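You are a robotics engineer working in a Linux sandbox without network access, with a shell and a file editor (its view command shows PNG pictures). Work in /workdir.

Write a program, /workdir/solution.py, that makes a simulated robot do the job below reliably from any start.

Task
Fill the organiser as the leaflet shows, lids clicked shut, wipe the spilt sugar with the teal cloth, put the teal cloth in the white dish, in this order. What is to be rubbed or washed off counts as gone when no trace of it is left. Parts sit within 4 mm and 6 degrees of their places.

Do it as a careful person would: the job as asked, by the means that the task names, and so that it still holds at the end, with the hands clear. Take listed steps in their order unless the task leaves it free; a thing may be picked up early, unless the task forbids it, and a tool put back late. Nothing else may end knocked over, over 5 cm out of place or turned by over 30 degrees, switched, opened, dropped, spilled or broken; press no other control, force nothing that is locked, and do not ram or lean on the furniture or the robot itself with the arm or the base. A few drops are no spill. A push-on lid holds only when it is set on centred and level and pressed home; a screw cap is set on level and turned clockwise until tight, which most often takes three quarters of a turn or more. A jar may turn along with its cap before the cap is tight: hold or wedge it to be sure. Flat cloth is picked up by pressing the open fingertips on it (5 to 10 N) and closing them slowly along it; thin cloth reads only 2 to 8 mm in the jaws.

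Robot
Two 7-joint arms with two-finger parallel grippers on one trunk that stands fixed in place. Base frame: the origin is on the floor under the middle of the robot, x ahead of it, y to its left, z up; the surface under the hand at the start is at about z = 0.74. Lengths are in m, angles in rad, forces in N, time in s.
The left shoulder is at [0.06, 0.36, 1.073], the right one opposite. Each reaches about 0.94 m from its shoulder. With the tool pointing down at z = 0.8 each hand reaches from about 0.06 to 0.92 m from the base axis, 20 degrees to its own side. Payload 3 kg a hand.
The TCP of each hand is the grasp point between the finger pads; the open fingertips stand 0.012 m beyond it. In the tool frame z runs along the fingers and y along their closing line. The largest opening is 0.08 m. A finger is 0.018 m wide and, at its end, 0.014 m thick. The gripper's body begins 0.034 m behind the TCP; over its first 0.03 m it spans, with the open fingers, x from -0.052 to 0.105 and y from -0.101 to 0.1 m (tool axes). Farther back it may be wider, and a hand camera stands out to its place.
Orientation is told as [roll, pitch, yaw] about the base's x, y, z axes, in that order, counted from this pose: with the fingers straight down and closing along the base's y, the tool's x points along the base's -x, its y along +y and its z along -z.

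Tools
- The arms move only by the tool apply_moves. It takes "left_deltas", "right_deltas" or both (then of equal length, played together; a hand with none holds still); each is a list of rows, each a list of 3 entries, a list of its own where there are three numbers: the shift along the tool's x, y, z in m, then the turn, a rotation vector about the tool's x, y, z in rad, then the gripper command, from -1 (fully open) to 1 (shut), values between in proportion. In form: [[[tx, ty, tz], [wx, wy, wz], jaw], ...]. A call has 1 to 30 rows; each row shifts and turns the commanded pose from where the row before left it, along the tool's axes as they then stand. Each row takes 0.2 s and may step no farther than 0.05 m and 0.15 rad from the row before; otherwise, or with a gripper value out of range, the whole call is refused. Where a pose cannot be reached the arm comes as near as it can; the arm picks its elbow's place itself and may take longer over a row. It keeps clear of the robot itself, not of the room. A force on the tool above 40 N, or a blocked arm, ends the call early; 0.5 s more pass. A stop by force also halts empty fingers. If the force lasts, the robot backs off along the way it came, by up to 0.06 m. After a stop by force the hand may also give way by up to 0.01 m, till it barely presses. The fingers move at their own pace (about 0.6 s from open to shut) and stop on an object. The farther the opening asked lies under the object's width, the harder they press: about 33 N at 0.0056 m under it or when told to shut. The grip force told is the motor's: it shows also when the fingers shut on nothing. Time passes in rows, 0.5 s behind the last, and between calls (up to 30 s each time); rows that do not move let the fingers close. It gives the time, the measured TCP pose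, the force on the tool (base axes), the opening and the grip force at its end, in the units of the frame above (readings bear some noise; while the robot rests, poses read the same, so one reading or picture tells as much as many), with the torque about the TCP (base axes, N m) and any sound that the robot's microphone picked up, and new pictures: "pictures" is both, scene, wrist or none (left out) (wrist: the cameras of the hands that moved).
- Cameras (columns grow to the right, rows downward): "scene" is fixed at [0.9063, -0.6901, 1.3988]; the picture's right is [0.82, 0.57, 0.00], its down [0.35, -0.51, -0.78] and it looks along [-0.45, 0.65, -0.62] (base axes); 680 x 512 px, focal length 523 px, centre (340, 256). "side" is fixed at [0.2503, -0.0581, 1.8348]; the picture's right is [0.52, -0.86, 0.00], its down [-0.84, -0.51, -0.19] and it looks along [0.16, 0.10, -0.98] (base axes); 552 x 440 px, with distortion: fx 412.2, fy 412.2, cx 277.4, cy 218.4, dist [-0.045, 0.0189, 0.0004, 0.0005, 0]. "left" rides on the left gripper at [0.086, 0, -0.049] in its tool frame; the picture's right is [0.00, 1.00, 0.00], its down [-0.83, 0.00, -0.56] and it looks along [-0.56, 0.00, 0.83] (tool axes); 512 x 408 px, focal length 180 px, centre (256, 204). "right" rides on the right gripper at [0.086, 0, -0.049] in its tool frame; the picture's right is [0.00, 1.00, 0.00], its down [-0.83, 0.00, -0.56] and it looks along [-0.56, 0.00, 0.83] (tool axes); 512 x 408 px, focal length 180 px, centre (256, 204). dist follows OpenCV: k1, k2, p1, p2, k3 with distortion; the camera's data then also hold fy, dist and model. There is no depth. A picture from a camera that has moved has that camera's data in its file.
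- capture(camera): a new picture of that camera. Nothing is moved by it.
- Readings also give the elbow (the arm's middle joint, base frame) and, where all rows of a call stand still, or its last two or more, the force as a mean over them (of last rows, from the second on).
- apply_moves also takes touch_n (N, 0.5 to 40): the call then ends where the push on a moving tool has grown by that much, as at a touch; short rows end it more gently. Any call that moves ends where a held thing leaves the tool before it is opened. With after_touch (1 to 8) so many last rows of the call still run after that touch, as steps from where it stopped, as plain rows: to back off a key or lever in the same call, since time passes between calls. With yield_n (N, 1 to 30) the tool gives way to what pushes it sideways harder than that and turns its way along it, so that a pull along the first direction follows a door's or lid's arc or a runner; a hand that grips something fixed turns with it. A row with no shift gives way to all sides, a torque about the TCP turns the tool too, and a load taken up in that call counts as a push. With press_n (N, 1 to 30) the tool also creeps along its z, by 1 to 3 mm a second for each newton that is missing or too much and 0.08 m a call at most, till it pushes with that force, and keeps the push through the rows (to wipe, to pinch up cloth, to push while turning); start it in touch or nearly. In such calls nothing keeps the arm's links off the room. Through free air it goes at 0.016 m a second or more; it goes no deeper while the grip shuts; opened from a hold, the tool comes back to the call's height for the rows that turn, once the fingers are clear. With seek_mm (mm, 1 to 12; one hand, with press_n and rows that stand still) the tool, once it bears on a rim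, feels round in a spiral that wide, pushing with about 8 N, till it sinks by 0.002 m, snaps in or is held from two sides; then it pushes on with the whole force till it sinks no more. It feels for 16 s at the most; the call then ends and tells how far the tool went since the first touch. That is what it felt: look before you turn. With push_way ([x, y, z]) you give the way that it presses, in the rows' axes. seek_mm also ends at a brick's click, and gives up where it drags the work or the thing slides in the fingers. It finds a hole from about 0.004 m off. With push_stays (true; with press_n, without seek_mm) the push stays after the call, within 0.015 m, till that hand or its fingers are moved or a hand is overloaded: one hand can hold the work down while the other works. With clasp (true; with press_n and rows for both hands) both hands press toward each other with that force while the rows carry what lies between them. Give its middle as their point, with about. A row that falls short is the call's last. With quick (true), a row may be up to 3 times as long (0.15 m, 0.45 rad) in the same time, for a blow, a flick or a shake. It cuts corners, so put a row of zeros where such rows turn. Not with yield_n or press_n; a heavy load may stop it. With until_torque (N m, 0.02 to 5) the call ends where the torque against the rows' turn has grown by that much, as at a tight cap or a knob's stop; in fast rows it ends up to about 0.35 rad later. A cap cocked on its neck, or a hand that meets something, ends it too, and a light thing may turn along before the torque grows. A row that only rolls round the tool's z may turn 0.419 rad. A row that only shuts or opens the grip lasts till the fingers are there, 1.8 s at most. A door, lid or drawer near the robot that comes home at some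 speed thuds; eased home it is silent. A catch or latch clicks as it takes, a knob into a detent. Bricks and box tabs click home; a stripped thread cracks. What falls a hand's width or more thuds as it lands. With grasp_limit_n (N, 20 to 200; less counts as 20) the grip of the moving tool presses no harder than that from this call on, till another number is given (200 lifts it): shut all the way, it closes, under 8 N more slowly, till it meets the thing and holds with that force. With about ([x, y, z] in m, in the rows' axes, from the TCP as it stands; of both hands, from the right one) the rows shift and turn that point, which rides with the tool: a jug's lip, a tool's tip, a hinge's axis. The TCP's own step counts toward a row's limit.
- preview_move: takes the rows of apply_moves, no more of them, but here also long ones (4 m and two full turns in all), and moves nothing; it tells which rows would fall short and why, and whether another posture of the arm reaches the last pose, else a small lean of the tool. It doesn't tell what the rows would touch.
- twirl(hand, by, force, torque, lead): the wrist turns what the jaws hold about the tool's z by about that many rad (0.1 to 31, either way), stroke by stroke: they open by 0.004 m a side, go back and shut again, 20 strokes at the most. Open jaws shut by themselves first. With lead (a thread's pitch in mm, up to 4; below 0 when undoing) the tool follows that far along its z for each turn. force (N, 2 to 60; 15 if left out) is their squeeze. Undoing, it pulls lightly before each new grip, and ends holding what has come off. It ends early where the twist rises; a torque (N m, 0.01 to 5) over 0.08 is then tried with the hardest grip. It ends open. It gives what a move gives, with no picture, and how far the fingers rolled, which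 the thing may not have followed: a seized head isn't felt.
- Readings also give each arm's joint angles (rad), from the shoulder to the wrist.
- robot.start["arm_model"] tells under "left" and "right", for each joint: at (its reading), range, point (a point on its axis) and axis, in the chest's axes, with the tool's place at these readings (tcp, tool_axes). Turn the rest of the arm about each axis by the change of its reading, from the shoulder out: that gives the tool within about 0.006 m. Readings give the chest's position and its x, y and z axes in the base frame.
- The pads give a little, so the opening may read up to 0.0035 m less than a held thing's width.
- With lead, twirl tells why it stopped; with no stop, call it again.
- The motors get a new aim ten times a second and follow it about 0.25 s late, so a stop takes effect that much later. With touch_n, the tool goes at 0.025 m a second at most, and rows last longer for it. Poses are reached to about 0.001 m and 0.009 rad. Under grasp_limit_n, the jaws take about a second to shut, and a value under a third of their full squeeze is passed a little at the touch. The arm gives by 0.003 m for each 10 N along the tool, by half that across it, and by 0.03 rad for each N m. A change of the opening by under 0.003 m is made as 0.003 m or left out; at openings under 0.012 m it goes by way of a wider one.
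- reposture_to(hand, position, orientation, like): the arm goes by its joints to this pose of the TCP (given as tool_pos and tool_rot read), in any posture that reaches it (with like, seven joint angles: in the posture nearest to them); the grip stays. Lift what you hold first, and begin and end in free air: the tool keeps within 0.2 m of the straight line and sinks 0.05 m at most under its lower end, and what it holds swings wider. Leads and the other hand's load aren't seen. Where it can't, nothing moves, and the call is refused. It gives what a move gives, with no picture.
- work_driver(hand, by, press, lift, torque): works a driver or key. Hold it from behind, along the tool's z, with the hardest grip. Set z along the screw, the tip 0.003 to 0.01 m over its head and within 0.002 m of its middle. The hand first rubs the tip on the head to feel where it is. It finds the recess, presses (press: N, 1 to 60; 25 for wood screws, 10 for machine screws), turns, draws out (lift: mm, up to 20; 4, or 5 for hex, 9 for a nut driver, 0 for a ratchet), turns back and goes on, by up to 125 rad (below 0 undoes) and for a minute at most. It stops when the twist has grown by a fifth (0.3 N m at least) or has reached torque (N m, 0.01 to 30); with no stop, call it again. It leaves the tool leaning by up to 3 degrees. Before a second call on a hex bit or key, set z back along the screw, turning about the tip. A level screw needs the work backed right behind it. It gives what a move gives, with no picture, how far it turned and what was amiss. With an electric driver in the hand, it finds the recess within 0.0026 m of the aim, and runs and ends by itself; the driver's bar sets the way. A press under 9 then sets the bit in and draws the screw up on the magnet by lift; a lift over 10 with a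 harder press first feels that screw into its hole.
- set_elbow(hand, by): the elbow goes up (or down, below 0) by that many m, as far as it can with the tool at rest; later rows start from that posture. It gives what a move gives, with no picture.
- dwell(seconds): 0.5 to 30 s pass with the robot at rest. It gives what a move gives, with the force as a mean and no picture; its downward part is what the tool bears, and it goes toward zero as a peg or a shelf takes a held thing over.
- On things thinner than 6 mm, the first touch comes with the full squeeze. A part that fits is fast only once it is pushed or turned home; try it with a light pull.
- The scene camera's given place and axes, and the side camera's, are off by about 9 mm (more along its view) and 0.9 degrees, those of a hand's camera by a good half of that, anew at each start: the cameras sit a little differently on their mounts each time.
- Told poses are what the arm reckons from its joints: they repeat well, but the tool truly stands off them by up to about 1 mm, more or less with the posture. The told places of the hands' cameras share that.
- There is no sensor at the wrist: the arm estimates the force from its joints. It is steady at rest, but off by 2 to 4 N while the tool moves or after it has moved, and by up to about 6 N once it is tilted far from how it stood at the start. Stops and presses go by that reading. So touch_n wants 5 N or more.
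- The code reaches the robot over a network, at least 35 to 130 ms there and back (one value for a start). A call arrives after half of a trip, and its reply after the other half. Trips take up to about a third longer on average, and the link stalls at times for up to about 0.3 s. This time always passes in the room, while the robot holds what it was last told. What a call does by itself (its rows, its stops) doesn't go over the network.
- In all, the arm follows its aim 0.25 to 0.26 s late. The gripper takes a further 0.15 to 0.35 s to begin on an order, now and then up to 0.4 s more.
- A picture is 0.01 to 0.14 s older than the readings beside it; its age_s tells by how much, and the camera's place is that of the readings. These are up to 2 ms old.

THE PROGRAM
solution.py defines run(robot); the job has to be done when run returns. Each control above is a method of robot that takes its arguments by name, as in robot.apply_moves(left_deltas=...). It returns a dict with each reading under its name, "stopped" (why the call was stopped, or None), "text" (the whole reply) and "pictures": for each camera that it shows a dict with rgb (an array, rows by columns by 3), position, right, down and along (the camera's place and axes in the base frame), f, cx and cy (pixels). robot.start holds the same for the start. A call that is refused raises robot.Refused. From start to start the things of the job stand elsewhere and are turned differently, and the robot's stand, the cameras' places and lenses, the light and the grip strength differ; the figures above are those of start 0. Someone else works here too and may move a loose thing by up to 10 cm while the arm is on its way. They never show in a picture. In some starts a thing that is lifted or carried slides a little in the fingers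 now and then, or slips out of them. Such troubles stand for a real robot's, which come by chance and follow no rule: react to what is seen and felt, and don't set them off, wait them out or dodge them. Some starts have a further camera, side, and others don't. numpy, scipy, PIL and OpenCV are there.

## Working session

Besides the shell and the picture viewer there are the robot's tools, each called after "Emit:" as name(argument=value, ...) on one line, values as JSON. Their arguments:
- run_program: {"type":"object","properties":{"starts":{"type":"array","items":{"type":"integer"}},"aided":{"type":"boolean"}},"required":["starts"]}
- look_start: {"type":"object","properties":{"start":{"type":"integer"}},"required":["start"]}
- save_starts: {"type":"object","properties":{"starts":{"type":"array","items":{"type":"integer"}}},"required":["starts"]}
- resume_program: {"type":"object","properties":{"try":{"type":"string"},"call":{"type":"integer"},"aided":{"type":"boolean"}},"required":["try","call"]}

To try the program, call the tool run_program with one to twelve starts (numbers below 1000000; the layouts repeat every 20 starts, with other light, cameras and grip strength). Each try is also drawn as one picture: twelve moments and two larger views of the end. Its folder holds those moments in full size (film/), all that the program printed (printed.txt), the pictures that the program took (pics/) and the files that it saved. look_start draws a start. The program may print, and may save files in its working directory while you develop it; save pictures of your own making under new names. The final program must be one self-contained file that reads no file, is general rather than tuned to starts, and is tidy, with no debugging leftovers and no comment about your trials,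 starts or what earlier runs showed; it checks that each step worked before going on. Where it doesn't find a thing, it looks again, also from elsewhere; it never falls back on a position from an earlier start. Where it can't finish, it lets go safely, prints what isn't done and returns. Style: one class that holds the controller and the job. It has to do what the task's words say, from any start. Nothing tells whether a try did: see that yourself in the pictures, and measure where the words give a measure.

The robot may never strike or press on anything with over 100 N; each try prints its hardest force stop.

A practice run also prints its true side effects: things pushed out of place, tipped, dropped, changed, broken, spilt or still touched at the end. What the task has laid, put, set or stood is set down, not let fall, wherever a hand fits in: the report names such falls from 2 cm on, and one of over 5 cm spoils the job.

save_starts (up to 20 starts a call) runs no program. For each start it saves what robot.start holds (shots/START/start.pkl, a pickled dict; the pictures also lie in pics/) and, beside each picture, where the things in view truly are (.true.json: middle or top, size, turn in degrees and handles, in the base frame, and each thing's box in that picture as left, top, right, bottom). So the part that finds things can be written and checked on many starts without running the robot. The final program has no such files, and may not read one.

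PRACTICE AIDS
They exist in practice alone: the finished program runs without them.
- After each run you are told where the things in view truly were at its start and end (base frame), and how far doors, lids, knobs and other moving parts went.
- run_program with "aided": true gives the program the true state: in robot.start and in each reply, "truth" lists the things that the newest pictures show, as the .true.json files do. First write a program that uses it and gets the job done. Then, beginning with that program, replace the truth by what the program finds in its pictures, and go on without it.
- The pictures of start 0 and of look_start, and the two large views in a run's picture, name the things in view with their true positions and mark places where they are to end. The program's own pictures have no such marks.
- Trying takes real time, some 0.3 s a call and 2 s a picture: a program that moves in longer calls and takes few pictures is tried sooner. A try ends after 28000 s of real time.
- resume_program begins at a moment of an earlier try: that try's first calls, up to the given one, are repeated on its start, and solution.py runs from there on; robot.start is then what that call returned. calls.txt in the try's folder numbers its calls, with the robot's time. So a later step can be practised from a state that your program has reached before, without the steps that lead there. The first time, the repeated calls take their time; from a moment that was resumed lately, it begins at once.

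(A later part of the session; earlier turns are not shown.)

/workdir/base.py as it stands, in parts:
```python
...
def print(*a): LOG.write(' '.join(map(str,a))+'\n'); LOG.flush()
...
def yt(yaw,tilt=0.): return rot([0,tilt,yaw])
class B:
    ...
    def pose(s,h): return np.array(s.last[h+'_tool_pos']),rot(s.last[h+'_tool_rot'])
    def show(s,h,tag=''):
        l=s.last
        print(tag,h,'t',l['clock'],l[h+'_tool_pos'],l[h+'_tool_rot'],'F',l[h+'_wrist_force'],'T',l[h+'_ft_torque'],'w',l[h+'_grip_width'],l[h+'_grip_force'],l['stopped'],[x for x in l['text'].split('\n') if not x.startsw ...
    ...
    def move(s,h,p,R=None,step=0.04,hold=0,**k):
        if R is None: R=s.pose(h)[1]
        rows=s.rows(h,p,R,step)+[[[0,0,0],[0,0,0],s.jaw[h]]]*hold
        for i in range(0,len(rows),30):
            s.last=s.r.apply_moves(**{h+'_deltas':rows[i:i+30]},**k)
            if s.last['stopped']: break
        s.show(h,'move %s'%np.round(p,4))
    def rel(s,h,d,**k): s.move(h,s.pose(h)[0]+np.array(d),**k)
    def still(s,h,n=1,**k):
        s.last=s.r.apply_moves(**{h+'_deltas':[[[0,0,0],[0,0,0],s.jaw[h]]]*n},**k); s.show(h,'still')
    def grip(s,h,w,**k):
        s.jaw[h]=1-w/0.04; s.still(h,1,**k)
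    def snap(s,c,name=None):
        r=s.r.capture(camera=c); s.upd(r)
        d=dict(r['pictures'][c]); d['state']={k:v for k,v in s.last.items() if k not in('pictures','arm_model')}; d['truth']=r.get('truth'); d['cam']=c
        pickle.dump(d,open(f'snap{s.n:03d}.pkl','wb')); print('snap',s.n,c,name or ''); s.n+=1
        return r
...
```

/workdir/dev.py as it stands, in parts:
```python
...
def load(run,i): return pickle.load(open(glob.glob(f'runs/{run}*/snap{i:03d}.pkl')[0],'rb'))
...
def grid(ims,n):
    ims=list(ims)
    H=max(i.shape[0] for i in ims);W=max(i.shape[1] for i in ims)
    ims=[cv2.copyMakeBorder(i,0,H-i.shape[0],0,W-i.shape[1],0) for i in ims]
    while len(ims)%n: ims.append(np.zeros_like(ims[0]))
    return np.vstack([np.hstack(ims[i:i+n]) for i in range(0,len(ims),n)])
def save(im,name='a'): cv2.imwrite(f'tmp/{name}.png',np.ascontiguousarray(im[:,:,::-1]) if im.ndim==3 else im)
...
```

View /workdir/tmp/a.png

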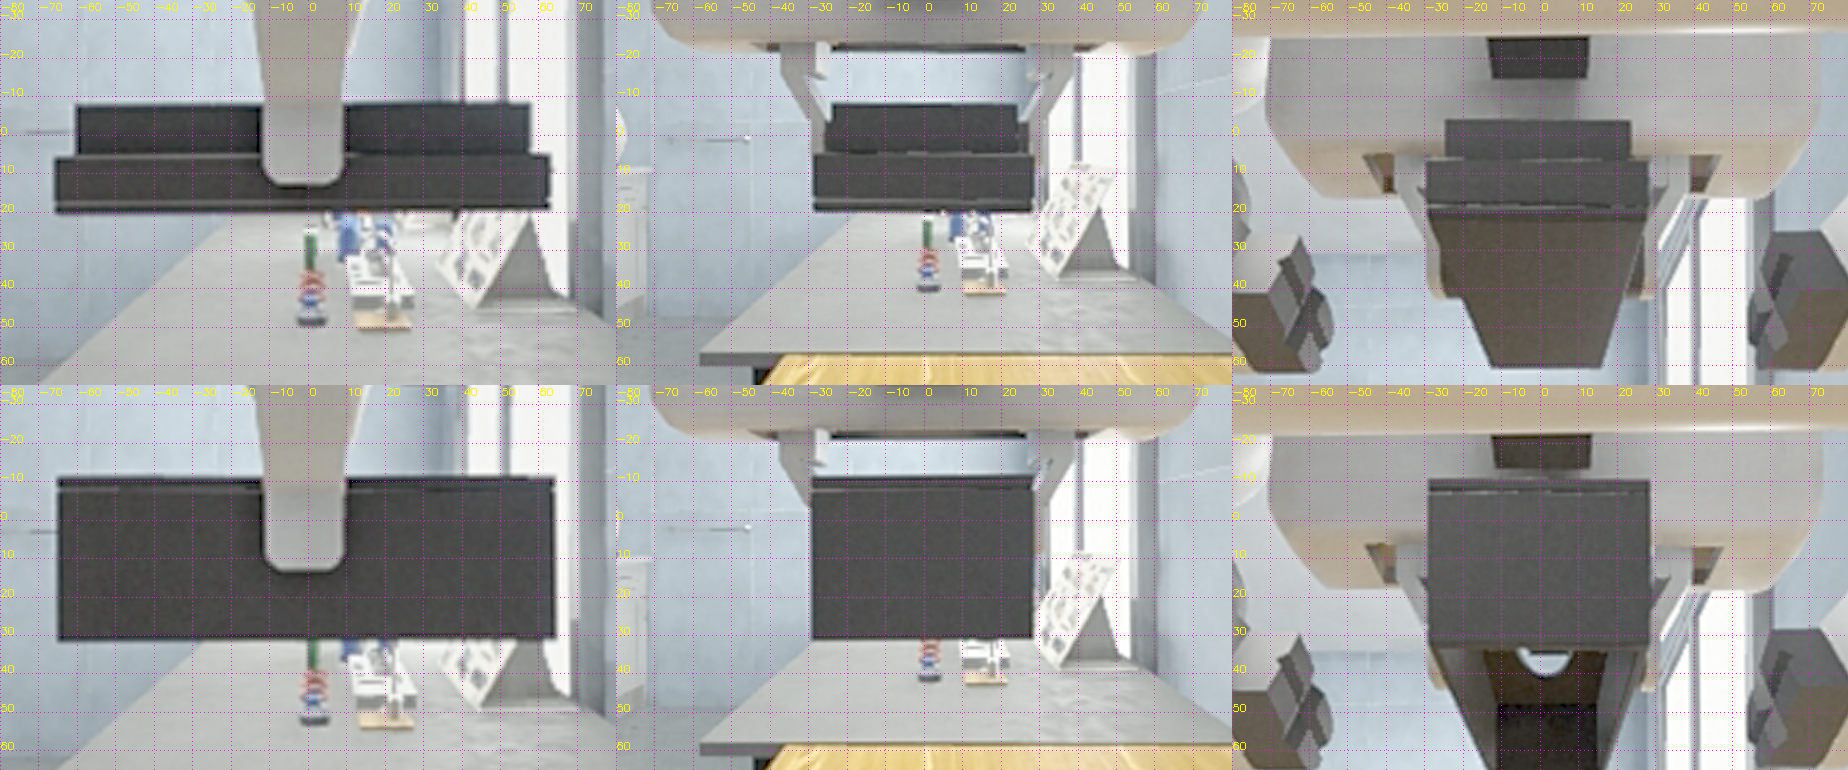

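View /workdir/tmp/b.png

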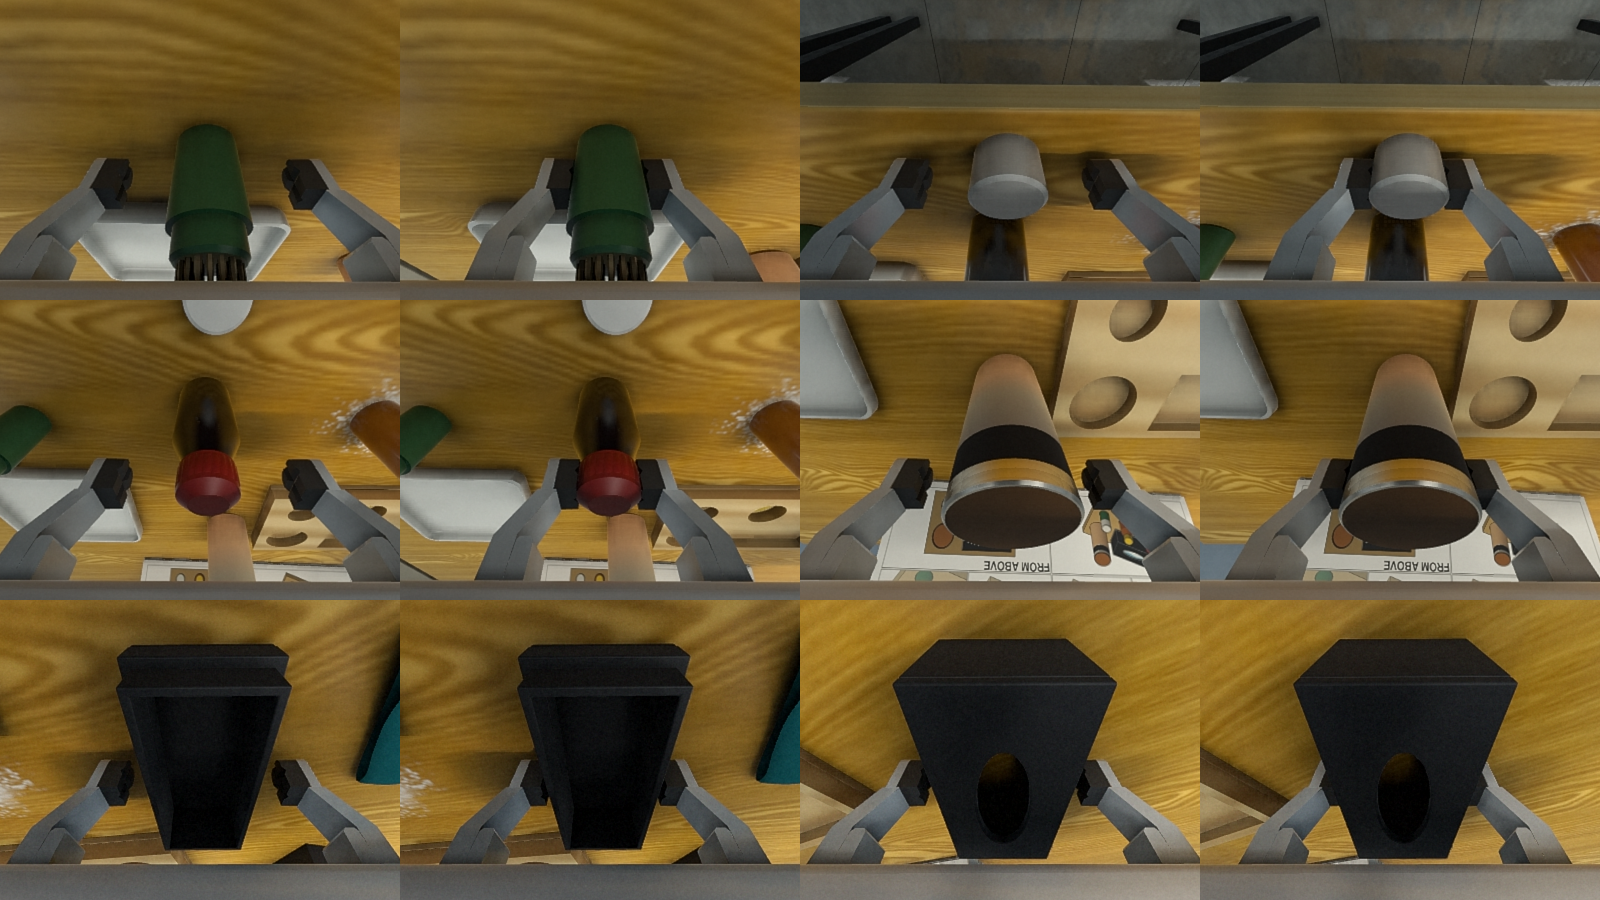

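```bash
cd /workdir
cat > exp.py <<'EOF'
def run(robot):
    b=B(robot)
    TR=np.array([0.570,0.025])
    def do(h,name,hg,yaw,tilt,off,yaw2,zb,press=0,open_w=0.08,force=40):
        c=np.array(b.truth[name]['centre']); p=np.array([c[0],c[1],0.74+hg])
        b.move(h,[p[0],p[1],0.97],yt(yaw,tilt)); b.grip(h,open_w); b.move(h,p+[0,0,0.05],yt(yaw,tilt)); b.move(h,p,yt(yaw,tilt),hold=1)
        b.grip(h,0,grasp_limit_n=force)
        q=b.pose(h)[0]; e=q-p; e-= (e@b.pose(h)[1][:,1])*b.pose(h)[1][:,1]
        e=Rot.from_euler('z',yaw2-yaw).apply(e)
        b.move(h,[p[0],p[1],0.89+hg])
        t=np.array([*(TR+off),zb+hg])+e; R=yt(yaw2,tilt)
        b.move(h,[t[0],t[1],0.89+hg],R); b.move(h,t+[0,0,0.035],R); b.move(h,t+[0,0,0.03],R,hold=1); b.snap(h,name+' over')
        b.move(h,t-[0,0,0.008],R,step=0.005,touch_n=6); print('  bottom at',b.pose(h)[0][2]-hg-e[2])
        b.still(h,2)
        if press:
            for f in press:
                b.still(h,5,press_n=f,push_way=list(R.T@[0,0,-1.])); print('  bottom at',b.pose(h)[0][2]-hg-e[2])
        b.snap(h,name+' in')
        b.grip(h,min(0.08,b.last[h+'_grip_width']+0.014)); b.rel(h,[0,0,0.03]); b.move(h,[t[0],t[1],0.97]); b.snap(h,name+' after')
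    rad=np.radians
    b.move('right',[0.4,-0.4,1.05],yt(0))
    do('left','tissue holder',0.0295,rad(-10),0,[0.034,0.043],rad(-90),0.744)
    do('left','tissue pack',0.044,rad(-94),0,[0.034,0.043],rad(-90),0.747,force=20)
    do('left','tissue cover',0.034,rad(-29),0,[0.034,0.043],rad(-90),0.760,press=[10,20,30])
    b.move('left',[0.4,0.4,1.05],yt(0))
    do('right','peach flask',0.104,0,0,[0.034,-0.078],0,0.744)
    do('right','soy sauce cruet',0.081,0,0,[-0.04,0.078],0,0.744)
    do('right','vinegar cruet',0.081,0,0,[-0.04,0],0,0.744)
    do('right','toothpick pot',0.042,0,rad(-17),[-0.04,-0.078],rad(42),0.744,open_w=0.06)
    do('right','toothpick cap',0.017,0,rad(-17),[-0.04,-0.078],rad(42),0.788,open_w=0.06,press=[10,20,30])
    b.move('right',[0.45,-0.1,1.0],yt(0,0.3)); b.snap('right'); b.snap('scene')
EOF
cat base.py exp.py > solution.py
```

```text
(no output)
```

Emit:
run_program(starts=[0], aided=true)

```text
start 0: the program ran to its end; ended at 179 s after 147 calls; force stops 0; side effects: none; picture: runs/006_start0/film.png
truly, at the start (base frame, m): tissue holder middle [0.395, 0.191, 0.755], turned 170.0 degrees; tissue pack middle [0.327, 0.037, 0.763], turned 86.0 degrees; peach flask middle [0.59, -0.14, 0.8], turned -136.0 degrees; soy sauce cruet middle [0.375, -0.175, 0.783], turned -163.0 degrees; vinegar cruet middle [0.395, -0.026, 0.783], turned -53.0 degrees; toothpick pot middle [0.398, -0.328, 0.77], turned -118.0 degrees; tissue cover middle [0.623, 0.268, 0.762], turned 151.0 degrees; toothpick cap middle [0.302, -0.17, 0.752], turned -11.0 degrees; teal cloth middle [0.378, 0.341, 0.745], its own corners [[0.324, 0.393, 0.741], [0.322, 0.387, 0.744], [0.321, 0.385, 0.746], [0.329, 0.391, 0.749]], 28% lying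 open; spilt sugar middle [0.395, 0.0, 0.74], turned 90.0 degrees; white dish top [0.542, -0.348, 0.743], turned 88.0 degrees; white dish middle [0.542, -0.348, 0.748], turned -92.0 degrees; leaflet middle [0.855, -0.086, 0.873], turned -95.0 degrees
truly, at the end (base frame, m): tissue holder middle [0.605, 0.068, 0.761], turned 90.0 degrees; tissue pack middle [0.605, 0.068, 0.773], turned 90.0 degrees; peach flask middle [0.603, -0.053, 0.806], turned -136.0 degrees; soy sauce cruet middle [0.53, 0.102, 0.789], turned -164.0 degrees; vinegar cruet middle [0.53, 0.025, 0.789], turned -53.0 degrees; toothpick pot middle [0.531, -0.054, 0.777], turned -76.0 degrees; tissue cover middle [0.605, 0.068, 0.784], turned 90.0 degrees; toothpick cap middle [0.302, -0.17, 0.752], turned -11.0 degrees; teal cloth middle [0.378, 0.341, 0.745], its own corners [[0.324, 0.393, 0.741], [0.322, 0.387, 0.744], [0.321, 0.385, 0.746], [0.329, 0.391, 0.749]], 28% lying open; spilt sugar middle [0.395, 0.0, 0.74], turned 90.0 degrees; white dish top [0.542, -0.348, 0.743], turned 88.0 degrees; white dish middle [0.542, -0.348, 0.748], turned -92.0 degrees; leaflet middle [0.855, -0.086, 0.873], turned -95.0 degrees
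```

```bash
cd /workdir; grep -E "^still|^snap|bottom|touch" runs/006_start0/log.txt | cut -c1-260 | grep -v "w 0.08 "; tail -32 runs/006_start0/log.txt | cut -c1-200 | head -14
```

```text
still left t 8.6 [0.3951, 0.1912, 0.7693] [0.004, 0.003, -0.175] F [0.8, 0.4, 2.0] T [0.06, -0.04, 0.04] w 0.0505 33.3 None []
snap 0 left tissue holder over
  bottom at 0.7458008542145831
still left t 18.2 [0.6049, 0.068, 0.7751] [0.0, 0.002, -1.576] F [0.5, 0.4, 2.2] T [-0.09, 0.03, 0.03] w 0.0505 33.2 None []
snap 1 left tissue holder in
still left t 19.5 [0.6046, 0.0679, 0.7751] [0.0, 0.002, -1.567] F [0.7, 0.5, 2.2] T [-0.09, 0.11, 0.01] w 0.0644 0.0 None []
snap 2 left tissue holder after
still left t 24.9 [0.3269, 0.0382, 0.9699] [0.0, -0.007, -1.639] F [0.5, -0.2, 0.3] T [-0.01, 0.05, -0.1] w 0.0795 0.0 None []
still left t 29.9 [0.3271, 0.0378, 0.7837] [-0.007, 0.003, -1.639] F [-0.1, -0.7, 2.2] T [0.07, 0.03, 0.03] w 0.0374 17.8 None []
snap 3 left tissue pack over
  bottom at 0.7495996684658206
still left t 39.0 [0.604, 0.0688, 0.7933] [0.002, -0.002, -1.571] F [0.4, -0.3, 0.8] T [-0.01, 0.11, 0.14] w 0.0371 17.5 None []
snap 4 left tissue pack in
still left t 40.3 [0.6041, 0.0688, 0.7932] [-0.004, 0.005, -1.571] F [0.3, -0.1, 0.8] T [-0.04, 0.15, 0.15] w 0.0513 0.1 None []
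snap 5 left tissue pack after
still left t 50.3 [0.6224, 0.2686, 0.774] [0.002, -0.002, -0.504] F [0.5, 0.7, 0.9] T [-0.09, -0.02, 0.0] w 0.0589 33.2 None []
snap 6 left tissue cover over
  bottom at 0.7632004712753061
still left t 59.4 [0.6041, 0.0692, 0.7972] [-0.002, 0.0, -1.569] F [0.2, 0.3, 3.4] T [-0.13, -0.15, 0.21] w 0.0589 33.6 None []
still left t 61.0 [0.6046, 0.0693, 0.797] [0.002, 0.0, -1.569] F [-0.7, 0.3, 9.8] T [-0.1, -0.12, 0.2] w 0.0589 33.2 None []
  bottom at 0.7630004712753061
still left t 62.6 [0.605, 0.0689, 0.7958] [0.0, -0.002, -1.569] F [-4.5, 2.0, 19.0] T [-0.05, -0.02, 0.24] w 0.0589 33.1 None ['heard: snap']
  bottom at 0.761800471275306
still left t 64.2 [0.6052, 0.0687, 0.7957] [0.002, -0.002, -1.571] F [-6.4, 4.9, 28.9] T [-0.03, 0.07, 0.14] w 0.0589 32.4 None []
  bottom at 0.761700471275306
snap 7 left tissue cover in
still left t 66.3 [0.6051, 0.0688, 0.7958] [0.002, -0.002, -1.571] F [-0.1, 0.7, 2.3] T [-0.09, -0.07, 0.24] w 0.0731 0.1 None []
snap 8 left tissue cover after
still right t 78.9 [0.5898, -0.14, 0.8438] [0.0, 0.0, 0.0] F [1.9, -0.6, 0.3] T [0.0, 0.32, -0.05] w 0.0557 33.0 None []
snap 9 right peach flask over
  bottom at 0.746
still right t 87.0 [0.6042, -0.0523, 0.8498] [0.0, 0.0, -0.004] F [0.0, 1.3, -0.4] T [-0.12, 0.05, 0.0] w 0.0557 33.1 None []
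snap 10 right peach flask in
still right t 88.3 [0.6034, -0.0526, 0.8498] [0.0, 0.0, -0.004] F [0.5, 0.5, 1.3] T [-0.04, -0.01, 0.03] w 0.0696 0.0 None []
snap 11 right peach flask after
still right t 93.9 [0.375, -0.1745, 0.9702] [0.0, 0.0, 0.005] F [0.5, 1.1, 0.8] T [-0.26, -0.05, -0.1] w 0.0795 0.0 None []
still right t 97.8 [0.3743, -0.1742, 0.8205] [0.0, 0.001, -0.004] F [0.3, 1.2, 0.1] T [-0.11, -0.1, 0.03] w 0.0278 33.2 None []
snap 12 right soy sauce cruet over
  bottom at 0.7461
still right t 107.0 [0.5292, 0.1027, 0.8266] [0.003, -0.002, 0.002] F [0.7, 1.1, 0.0] T [-0.14, 0.1, -0.02] w 0.0278 33.2 None []
snap 13 right soy sauce cruet in
still right t 108.2 [0.5292, 0.1027, 0.8267] [0.004, -0.002, -0.007] F [1.3, -0.2, 0.1] T [-0.05, 0.12, -0.12] w 0.0418 0.0 None []
snap 14 right soy sauce cruet after
still right t 114.8 [0.3951, -0.0262, 0.9704] [0.0, 0.0, 0.002] F [0.2, 0.4, -0.7] T [-0.07, -0.08, -0.05] w 0.0798 0.0 None []
still right t 118.8 [0.3953, -0.0264, 0.8204] [-0.005, -0.004, 0.002] F [-0.1, 0.4, 0.5] T [-0.08, -0.09, -0.09] w 0.0281 32.9 None []
snap 15 right vinegar cruet over
  bottom at 0.7459019879170369
still right t 127.1 [0.5305, 0.0247, 0.8262] [0.0, 0.002, 0.002] F [0.2, 1.1, -1.7] T [-0.17, -0.08, -0.03] w 0.0281 32.6 None []
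snap 16 right vinegar cruet in
still right t 128.3 [0.5306, 0.0247, 0.8262] [0.0, 0.002, -0.004] F [0.1, 0.0, -2.4] T [-0.02, -0.08, -0.02] w 0.042 0.2 None []
snap 17 right vinegar cruet after
still right t 134.8 [0.3988, -0.3284, 0.9702] [-0.003, -0.302, 0.0] F [2.6, -0.7, -1.6] T [0.16, 0.27, 0.04] w 0.06 0.0 None []
still right t 139.8 [0.3986, -0.3285, 0.7818] [0.0, -0.293, 0.003] F [1.8, -0.3, 0.3] T [0.0, 0.15, 0.13] w 0.0328 32.7 None []
snap 18 right toothpick pot over
  bottom at 0.7458999999999999
still right t 150.2 [0.5302, -0.0527, 0.7877] [-0.003, -0.3, 0.729] F [1.9, -0.8, -0.9] T [0.05, 0.1, 0.15] w 0.0328 33.7 None []
snap 19 right toothpick pot in
still right t 151.4 [0.5302, -0.0527, 0.7877] [-0.003, -0.3, 0.729] F [2.0, -0.6, -0.9] T [0.03, 0.1, 0.15] w 0.0467 0.2 None []
snap 20 right toothpick pot after
still right t 157.2 [0.3021, -0.1713, 0.9701] [0.002, -0.295, 0.002] F [1.5, -1.7, 1.3] T [0.14, 0.16, 0.1] w 0.0597 0.1 None []
still right t 160.6 [0.3026, -0.1709, 0.9373] [0.002, -0.295, 0.002] F [0.7, -1.1, 0.6] T [-0.03, 0.14, 0.09] w 0.0 24.2 None []
snap 21 right toothpick cap over
  bottom at 0.7800989350385639
still right t 169.0 [0.531, -0.053, 0.9775] [-0.004, -0.293, 0.735] F [0.1, 0.0, -1.4] T [-0.01, -0.01, 0.15] w 0.0 25.1 None []
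still right t 170.6 [0.5308, -0.0529, 0.9581] [-0.004, -0.293, 0.735] F [0.7, 2.2, 0.2] T [-0.26, 0.11, 0.08] w 0.0 25.6 None []
  bottom at 0.7607989350385638
still right t 172.2 [0.5312, -0.0534, 0.9277] [-0.004, -0.293, 0.735] F [0.6, 1.2, -0.1] T [-0.18, 0.13, 0.11] w 0.0 24.8 None []
  bottom at 0.7303989350385638
still right t 173.8 [0.5314, -0.0533, 0.8981] [-0.003, -0.293, 0.733] F [2.3, 0.5, -0.4] T [-0.11, 0.22, 0.13] w 0.0 24.6 None []
  bottom at 0.7007989350385639
snap 22 right toothpick cap in
still right t 174.9 [0.5314, -0.0534, 0.8981] [-0.003, -0.293, 0.735] F [2.4, 0.5, -0.2] T [-0.12, 0.23, 0.14] w 0.0139 0.0 None []
snap 23 right toothpick cap after
snap 24 right 
snap 25 scene 
snap 19 right toothpick pot in
still right t 151.4 [0.5302, -0.0527, 0.7877] [-0.003, -0.3, 0.729] F [2.0, -0.6, -0.9] T [0.03, 0.1, 0.15] w 0.0467 0.2 None []
move [ 0.5302 -0.0527  0.8177] right t 152.2 [0.5301, -0.0527, 0.8178] [-0.003, -0.3, 0.729] F [2.9, -0.1, 0.6] T [-0.01, 0.3, 0.13] w 0.0467 0.0 None []
move [ 0.5304 -0.0526  0.97  ] right t 153.6 [0.5309, -0.0525, 0.9702] [-0.003, -0.3, 0.728] F [0.3, -0.6, -0.2] T [0.01, -0.01, 0.16] w 0.0467 0.1 None []
snap 20 right toothpick pot after
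move [ 0.302 -0.17   0.97 ] right t 156.1 [0.3025, -0.1716, 0.9702] [0.003, -0.295, 0.002] F [1.9, 0.0, 0.5] T [-0.05, 0.28, -0.01] w 0.0467 0.0 None []
still right t 157.2 [0.3021, -0.1713, 0.9701] [0.002, -0.295, 0.002] F [1.5, -1.7, 1.3] T [0.14, 0.16, 0.1] w 0.0597 0.1 None []
move [ 0.302 -0.17   0.807] right t 158.2 [0.3026, -0.1709, 0.9374] [0.002, -0.295, 0.004] F [0.5, -0.8, 0.8] T [-0.06, 0.11, 0.08] w 0.0597 0.1 None ["right hand out of reach, approached as far as th
move [ 0.302 -0.17   0.757] right t 159.0 [0.3026, -0.1709, 0.9373] [0.003, -0.295, 0.002] F [0.8, -1.1, 0.6] T [-0.01, 0.14, 0.08] w 0.0597 0.0 None ["right hand out of reach, approached as far as th
still right t 160.6 [0.3026, -0.1709, 0.9373] [0.002, -0.295, 0.002] F [0.7, -1.1, 0.6] T [-0.03, 0.14, 0.09] w 0.0 24.2 None []
move [ 0.302 -0.17   0.907] right t 161.4 [0.3026, -0.1709, 0.9373] [0.002, -0.295, 0.002] F [0.7, -1.1, 0.7] T [-0.03, 0.14, 0.1] w 0.0 25.5 None ["right hand out of reach, approached as far as the a
move [ 0.5307 -0.0529  0.907 ] right t 163.6 [0.5307, -0.0525, 0.9073] [-0.002, -0.293, 0.733] F [1.7, 2.6, -2.2] T [-0.4, 0.15, 0.03] w 0.0 25.2 None []
move [ 0.5307 -0.0529  1.0203] right t 164.8 [0.5304, -0.0536, 1.0196] [0.005, -0.3, 0.729] F [2.7, -1.4, 1.6] T [-0.1, 0.25, 0.13] w 0.0 25.0 None []
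move [ 0.5307 -0.0529  1.0153] right t 165.7 [0.5305, -0.0523, 1.0156] [0.0, -0.3, 0.733] F [0.1, -1.5, -0.2] T [-0.04, 0.01, 0.2] w 0.0 25.2 None []
```

```bash
cd /workdir; python3 -c "
from dev import *
save(grid([load('006',i)['rgb'] for i in (0,3,6,8,18,19,21,24)],4))
"
```

```text
(no output)
```

View /workdir/tmp/a.png

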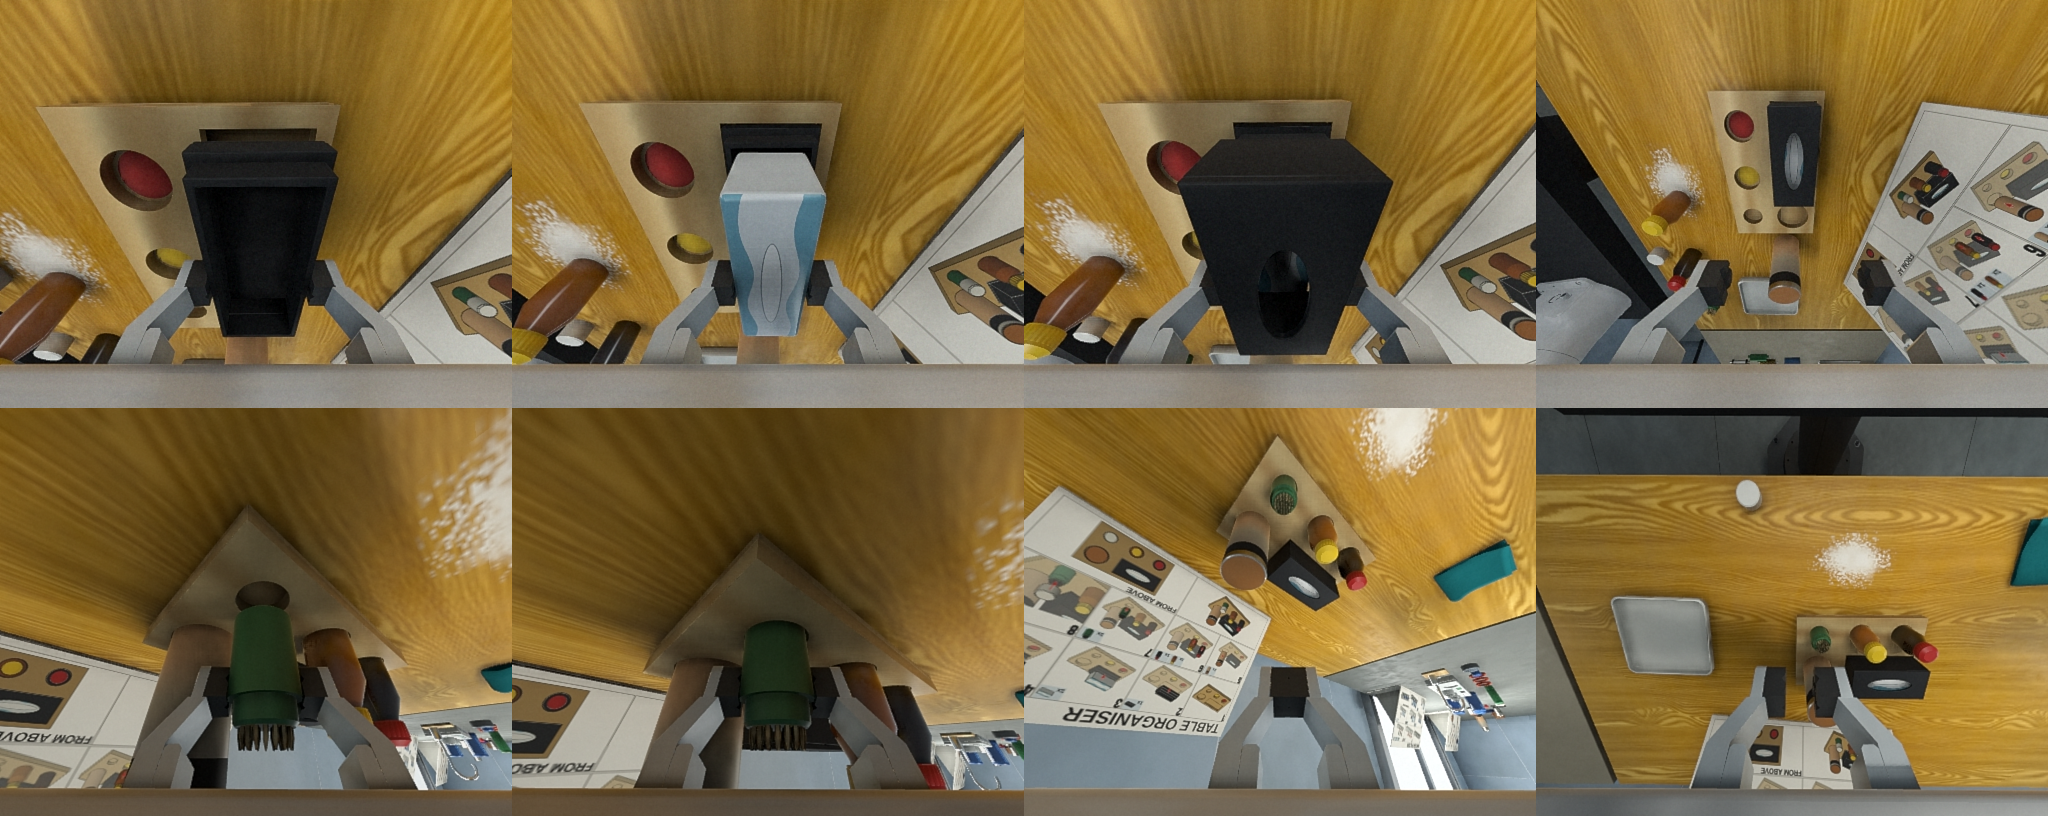

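```bash
cd /workdir; grep -E "out of reach" runs/006_start0/log.txt | cut -c150-600 | head -2; tail -3 runs/006_start0/calls.txt
cat > exp.py <<'EOF'
def run(robot):
    b=B(robot); rad=np.radians
    b.jaw['right']=-0.5
    b.truth['toothpick cap']={'centre':[0.302,-0.17,0.752]}
    TR=np.array([0.570,0.025])
    h='right'
    b.move(h,[0.35,-0.17,0.97],yt(0))
    for yaw in (0,0.8,1.57,2.4,3.1,-0.8,-1.57):
        for tilt in (-0.3,0.3):
            rows=b.rows(h,[0.302,-0.17,0.97],yt(yaw,tilt),step=1,rstep=0.8)
            R=yt(yaw,tilt); rows.append([list(R.T@[0,0,-0.21]),[0,0,0],-1])
            r=robot.preview_move(right_deltas=rows); print(yaw,tilt,r)
    def do(h,name,hg,yaw,tilt,off,yaw2,zb,press=0,open_w=0.08,force=40):
        c=np.array(b.truth[name]['centre']); p=np.array([c[0],c[1],0.74+hg])
        b.move(h,[p[0],p[1],0.97],yt(yaw,tilt)); b.grip(h,open_w); b.move(h,p+[0,0,0.05],yt(yaw,tilt)); b.move(h,p,yt(yaw,tilt),hold=1)
        b.grip(h,0,grasp_limit_n=force)
        q=b.pose(h)[0]; e=q-p; e-= (e@b.pose(h)[1][:,1])*b.pose(h)[1][:,1]
        e=Rot.from_euler('z',yaw2-yaw).apply(e)
        b.move(h,[p[0],p[1],0.89+hg])
        t=np.array([*(TR+off),zb+hg])+e; R=yt(yaw2,tilt)
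        b.move(h,[t[0],t[1],0.89+hg],R); b.move(h,t+[0,0,0.035],R); b.move(h,t+[0,0,0.03],R,hold=1); b.snap(h,name+' over')
        b.move(h,t-[0,0,0.008],R,step=0.005,touch_n=6); print('  bottom at',b.pose(h)[0][2]-hg-e[2])
        b.still(h,2)
        if press:
            for f in press:
                b.still(h,5,press_n=f,push_way=list(R.T@[0,0,-1.])); print('  bottom at',b.pose(h)[0][2]-hg-e[2])
        b.snap(h,name+' in')
        b.grip(h,min(0.08,b.last[h+'_grip_width']+0.014)); b.rel(h,[0,0,0.03]); b.move(h,[t[0],t[1],0.97]); b.snap(h,name+' after')
    do('right','toothpick cap',0.018,-1.2,rad(-17),[-0.04,-0.078],rad(42),0.788,open_w=0.06,press=[10,20,30])
    b.move('right',[0.45,-0.4,1.0],yt(0,0))
    h='left'
    b.move(h,[0.378,0.341,0.9],yt(0)); b.snap(h)
    b.move(h,[0.378,0.341,0.775],yt(0)); b.snap(h)
    b.move(h,[0.378,0.341,0.745],yt(0),step=0.005,touch_n=6); b.snap(h)
    b.still(h,4,press_n=8); b.snap(h)
    rows=[[[0,0,0],[0,0,0],j] for j in np.linspace(-1,1,13)[1:]]+[[[0,0,0],[0,0,0],1]]*3
    b.jaw[h]=1; b.last=robot.apply_moves(left_deltas=rows,press_n=8,grasp_limit_n=200); b.show(h); b.snap(h); b.snap('scene')
    b.rel(h,[0,0,0.04],step=0.01); b.snap(h); b.snap('scene')
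    b.rel(h,[0,0,0.08],step=0.02); b.snap(h); b.snap('scene')
    print(b.truth['teal cloth'])
EOF
cat base.py exp.py > solution.py
```

```text
 ["right hand out of reach, approached as far as the arm can: row 2 (row 2: the arm would meet the robot's body; short by 0.032 m and 0.0 rad)"]
 ["right hand out of reach, approached as far as the arm can: row 1 (row 1: the arm would meet the robot's body; short by 0.036 m and 0.0 rad)"]
145 178.7 s apply_moves
146 178.8 s capture
147 178.9 s capture
```

Emit:
resume_program(try="006_start0", call=147, aided=true)

```text
start 0: the program ran to its end; ended at 228 s after 53 calls; force stops 0; side effects: or cloth is still touched; picture: runs/007_start0/film.png
truly, at the start (base frame, m): tissue holder middle [0.395, 0.191, 0.755], turned 170.0 degrees; tissue pack middle [0.327, 0.037, 0.763], turned 86.0 degrees; peach flask middle [0.59, -0.14, 0.8], turned -136.0 degrees; soy sauce cruet middle [0.375, -0.175, 0.783], turned -163.0 degrees; vinegar cruet middle [0.395, -0.026, 0.783], turned -53.0 degrees; toothpick pot middle [0.398, -0.328, 0.77], turned -118.0 degrees; tissue cover middle [0.623, 0.268, 0.762], turned 151.0 degrees; toothpick cap middle [0.302, -0.17, 0.752], turned -11.0 degrees; teal cloth middle [0.378, 0.341, 0.745], its own corners [[0.324, 0.393, 0.741], [0.322, 0.387, 0.744], [0.321, 0.385, 0.746], [0.329, 0.391, 0.749]], 28% lying open; spilt sugar middle [0.395, 0.0, 0.74], turned 90.0 degrees; white dish top [0.542, -0.348, 0.743], turned 88.0 degrees; white dish middle [0.542, -0.348, 0.748], turned -92.0 degrees; leaflet middle [0.855, -0.086, 0.873], turned -95.0 degrees
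truly, at the end (base frame, m): tissue holder middle [0.605, 0.068, 0.761], turned 90.0 degrees; tissue pack middle [0.605, 0.068, 0.773], turned 90.0 degrees; peach flask middle [0.603, -0.053, 0.806], turned -136.0 degrees; soy sauce cruet middle [0.53, 0.102, 0.789], turned -164.0 degrees; vinegar cruet middle [0.53, 0.025, 0.789], turned -53.0 degrees; toothpick pot middle [0.531, -0.053, 0.777], turned -79.0 degrees; tissue cover middle [0.605, 0.068, 0.784], turned 90.0 degrees; toothpick cap middle [0.531, -0.053, 0.802], turned 99.0 degrees; teal cloth middle [0.379, 0.34, 0.869], its own corners [[0.326, 0.353, 0.846], [0.325, 0.357, 0.856], [0.323, 0.36, 0.864], [0.332, 0.363, 0.865]], 11% lying open; spilt sugar middle [0.395, 0.0, 0.74], turned 90.0 degrees; white dish top [0.542, -0.348, 0.743], turned 88.0 degrees; white dish middle [0.542, -0.348, 0.748], turned -92.0 degrees
```

```bash
cd /workdir; head -15 runs/007_start0/log.txt | cut -c1-330 | tail -14 | sed -e "s/'stopped': None//"; grep -E "^still|^snap|bottom|touch|^ left|^\{" runs/007_start0/log.txt | cut -c1-220 | tail -n +3;  python3 -c "
from dev import *
save(grid([load('007',i)['rgb'] for i in (0,1,3,4,6,7,9,11)]+[load('007',i)['rgb'][60:264,280:536].repeat(2,0).repeat(2,1) for i in (8,10,12)],4))
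"
```

```text
0 -0.3 {, 'text': "right hand would fall short: row 2 (row 2: the arm would meet the robot's body; short by 0.178 m and 0.0 rad; another posture of the arm reaches the last pose)", 'right hand would fall short': "row 2 (row 2: the arm would meet the robot's body; short by 0.178 m and 0.0 rad; another posture of th
0 0.3 {, 'text': 'every row is in reach', 'every row is in reach': '', 'truth': [{'name': 'tissue holder', 'centre': [0.605, 0.068, 0.761], 'size': [0.131, 0.059, 0.03], 'yaw': 90.0, 'tilt': 0, 'foot_top_z': [0.746, 0.776]}, {'name': 'tissue pack', 'centre': [0.605, 0.068, 0.773], 'size': [0.113, 0.041, 0.046], 'y
0.8 -0.3 {, 'text': 'right hand would fall short: row 3 (row 3: joint 4 at its end (1 is at the shoulder); short by 0.187 m and 0.0 rad; another posture of the arm reaches the last pose)', 'right hand would fall short': 'row 3 (row 3: joint 4 at its end (1 is at the shoulder); short by 0.187 m and 0.0 rad; another
0.8 0.3 {, 'text': 'every row is in reach', 'every row is in reach': '', 'truth': [{'name': 'tissue holder', 'centre': [0.605, 0.068, 0.761], 'size': [0.131, 0.059, 0.03], 'yaw': 90.0, 'tilt': 0, 'foot_top_z': [0.746, 0.776]}, {'name': 'tissue pack', 'centre': [0.605, 0.068, 0.773], 'size': [0.113, 0.041, 0.046], 
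1.57 -0.3 {, 'text': "right hand would fall short: row 3 (row 3: the arm would meet the robot's body; short by 0.168 m and 0.0 rad; another posture of the arm reaches the last pose)", 'right hand would fall short': "row 3 (row 3: the arm would meet the robot's body; short by 0.168 m and 0.0 rad; another posture of
1.57 0.3 {, 'text': 'every row is in reach', 'every row is in reach': '', 'truth': [{'name': 'tissue holder', 'centre': [0.605, 0.068, 0.761], 'size': [0.131, 0.059, 0.03], 'yaw': 90.0, 'tilt': 0, 'foot_top_z': [0.746, 0.776]}, {'name': 'tissue pack', 'centre': [0.605, 0.068, 0.773], 'size': [0.113, 0.041, 0.046],
2.4 -0.3 {, 'text': 'every row is in reach', 'every row is in reach': '', 'truth': [{'name': 'tissue holder', 'centre': [0.605, 0.068, 0.761], 'size': [0.131, 0.059, 0.03], 'yaw': 90.0, 'tilt': 0, 'foot_top_z': [0.746, 0.776]}, {'name': 'tissue pack', 'centre': [0.605, 0.068, 0.773], 'size': [0.113, 0.041, 0.046],
2.4 0.3 {, 'text': 'every row is in reach', 'every row is in reach': '', 'truth': [{'name': 'tissue holder', 'centre': [0.605, 0.068, 0.761], 'size': [0.131, 0.059, 0.03], 'yaw': 90.0, 'tilt': 0, 'foot_top_z': [0.746, 0.776]}, {'name': 'tissue pack', 'centre': [0.605, 0.068, 0.773], 'size': [0.113, 0.041, 0.046], 
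3.1 -0.3 {, 'text': 'every row is in reach', 'every row is in reach': '', 'truth': [{'name': 'tissue holder', 'centre': [0.605, 0.068, 0.761], 'size': [0.131, 0.059, 0.03], 'yaw': 90.0, 'tilt': 0, 'foot_top_z': [0.746, 0.776]}, {'name': 'tissue pack', 'centre': [0.605, 0.068, 0.773], 'size': [0.113, 0.041, 0.046],
3.1 0.3 {, 'text': "right hand would fall short: row 5 (row 5: the arm would meet the robot's body; short by 0.176 m and 0.0 rad; another posture of the arm reaches the last pose)", 'right hand would fall short': "row 5 (row 5: the arm would meet the robot's body; short by 0.176 m and 0.0 rad; another posture of t
-0.8 -0.3 {, 'text': 'every row is in reach', 'every row is in reach': '', 'truth': [{'name': 'tissue holder', 'centre': [0.605, 0.068, 0.761], 'size': [0.131, 0.059, 0.03], 'yaw': 90.0, 'tilt': 0, 'foot_top_z': [0.746, 0.776]}, {'name': 'tissue pack', 'centre': [0.605, 0.068, 0.773], 'size': [0.113, 0.041, 0.046]
-0.8 0.3 {, 'text': 'every row is in reach', 'every row is in reach': '', 'truth': [{'name': 'tissue holder', 'centre': [0.605, 0.068, 0.761], 'size': [0.131, 0.059, 0.03], 'yaw': 90.0, 'tilt': 0, 'foot_top_z': [0.746, 0.776]}, {'name': 'tissue pack', 'centre': [0.605, 0.068, 0.773], 'size': [0.113, 0.041, 0.046],
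-1.57 -0.3 {, 'text': 'every row is in reach', 'every row is in reach': '', 'truth': [{'name': 'tissue holder', 'centre': [0.605, 0.068, 0.761], 'size': [0.131, 0.059, 0.03], 'yaw': 90.0, 'tilt': 0, 'foot_top_z': [0.746, 0.776]}, {'name': 'tissue pack', 'centre': [0.605, 0.068, 0.773], 'size': [0.113, 0.041, 0.046
-1.57 0.3 {, 'text': 'every row is in reach', 'every row is in reach': '', 'truth': [{'name': 'tissue holder', 'centre': [0.605, 0.068, 0.761], 'size': [0.131, 0.059, 0.03], 'yaw': 90.0, 'tilt': 0, 'foot_top_z': [0.746, 0.776]}, {'name': 'tissue pack', 'centre': [0.605, 0.068, 0.773], 'size': [0.113, 0.041, 0.046]
snap 0 right toothpick cap over
  bottom at 0.7897993959752493
still right t 200.0 [0.53, -0.0532, 0.8081] [0.0, -0.295, 0.735] F [0.6, 1.7, -1.0] T [-0.22, 0.25, 0.06] w 0.0339 33.0 None []
still right t 201.6 [0.5298, -0.0533, 0.8074] [-0.002, -0.3, 0.735] F [-1.7, 0.3, 9.6] T [-0.12, 0.13, 0.06] w 0.0339 33.1 None []
  bottom at 0.7893993959752493
still right t 203.2 [0.5298, -0.0533, 0.8073] [-0.002, -0.302, 0.735] F [-3.8, -0.3, 19.2] T [-0.15, 0.18, 0.06] w 0.0339 33.4 None []
  bottom at 0.7892993959752493
still right t 204.8 [0.5297, -0.0532, 0.8074] [-0.002, -0.307, 0.735] F [-7.0, -2.0, 29.8] T [-0.01, 0.08, 0.07] w 0.0339 32.9 None []
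  bottom at 0.7893993959752493
snap 1 right toothpick cap in
still right t 207.1 [0.5299, -0.0533, 0.8074] [0.0, -0.307, 0.735] F [0.9, -1.2, 0.3] T [0.05, 0.04, 0.15] w 0.0478 0.0 None []
snap 2 right toothpick cap after
snap 3 left 
snap 4 left 
snap 5 left 
still left t 218.3 [0.3792, 0.3406, 0.7588] [-0.002, -0.002, -0.001] F [-0.5, 0.0, 7.5] T [0.07, 0.21, 0.16] w 0.08 0.1 None []
snap 6 left 
 left t 224.4 [0.3799, 0.3397, 0.7603] [-0.004, -0.007, -0.002] F [2.6, 0.2, 8.1] T [-0.13, -0.08, 0.12] w 0.0128 30.3 None []
snap 7 left 
snap 8 scene 
snap 9 left 
snap 10 scene 
snap 11 left 
snap 12 scene 
{'name': 'teal cloth', 'centre': [0.379, 0.34, 0.869], 'corners': [[0.323, 0.36, 0.864], [0.335, 0.317, 0.856], [0.423, 0.305, 0.846], [0.419, 0.374, 0.852]], 'top_z': 0.901, 'own_corners': [[0.326, 0.353, 0.846], [0.325
```

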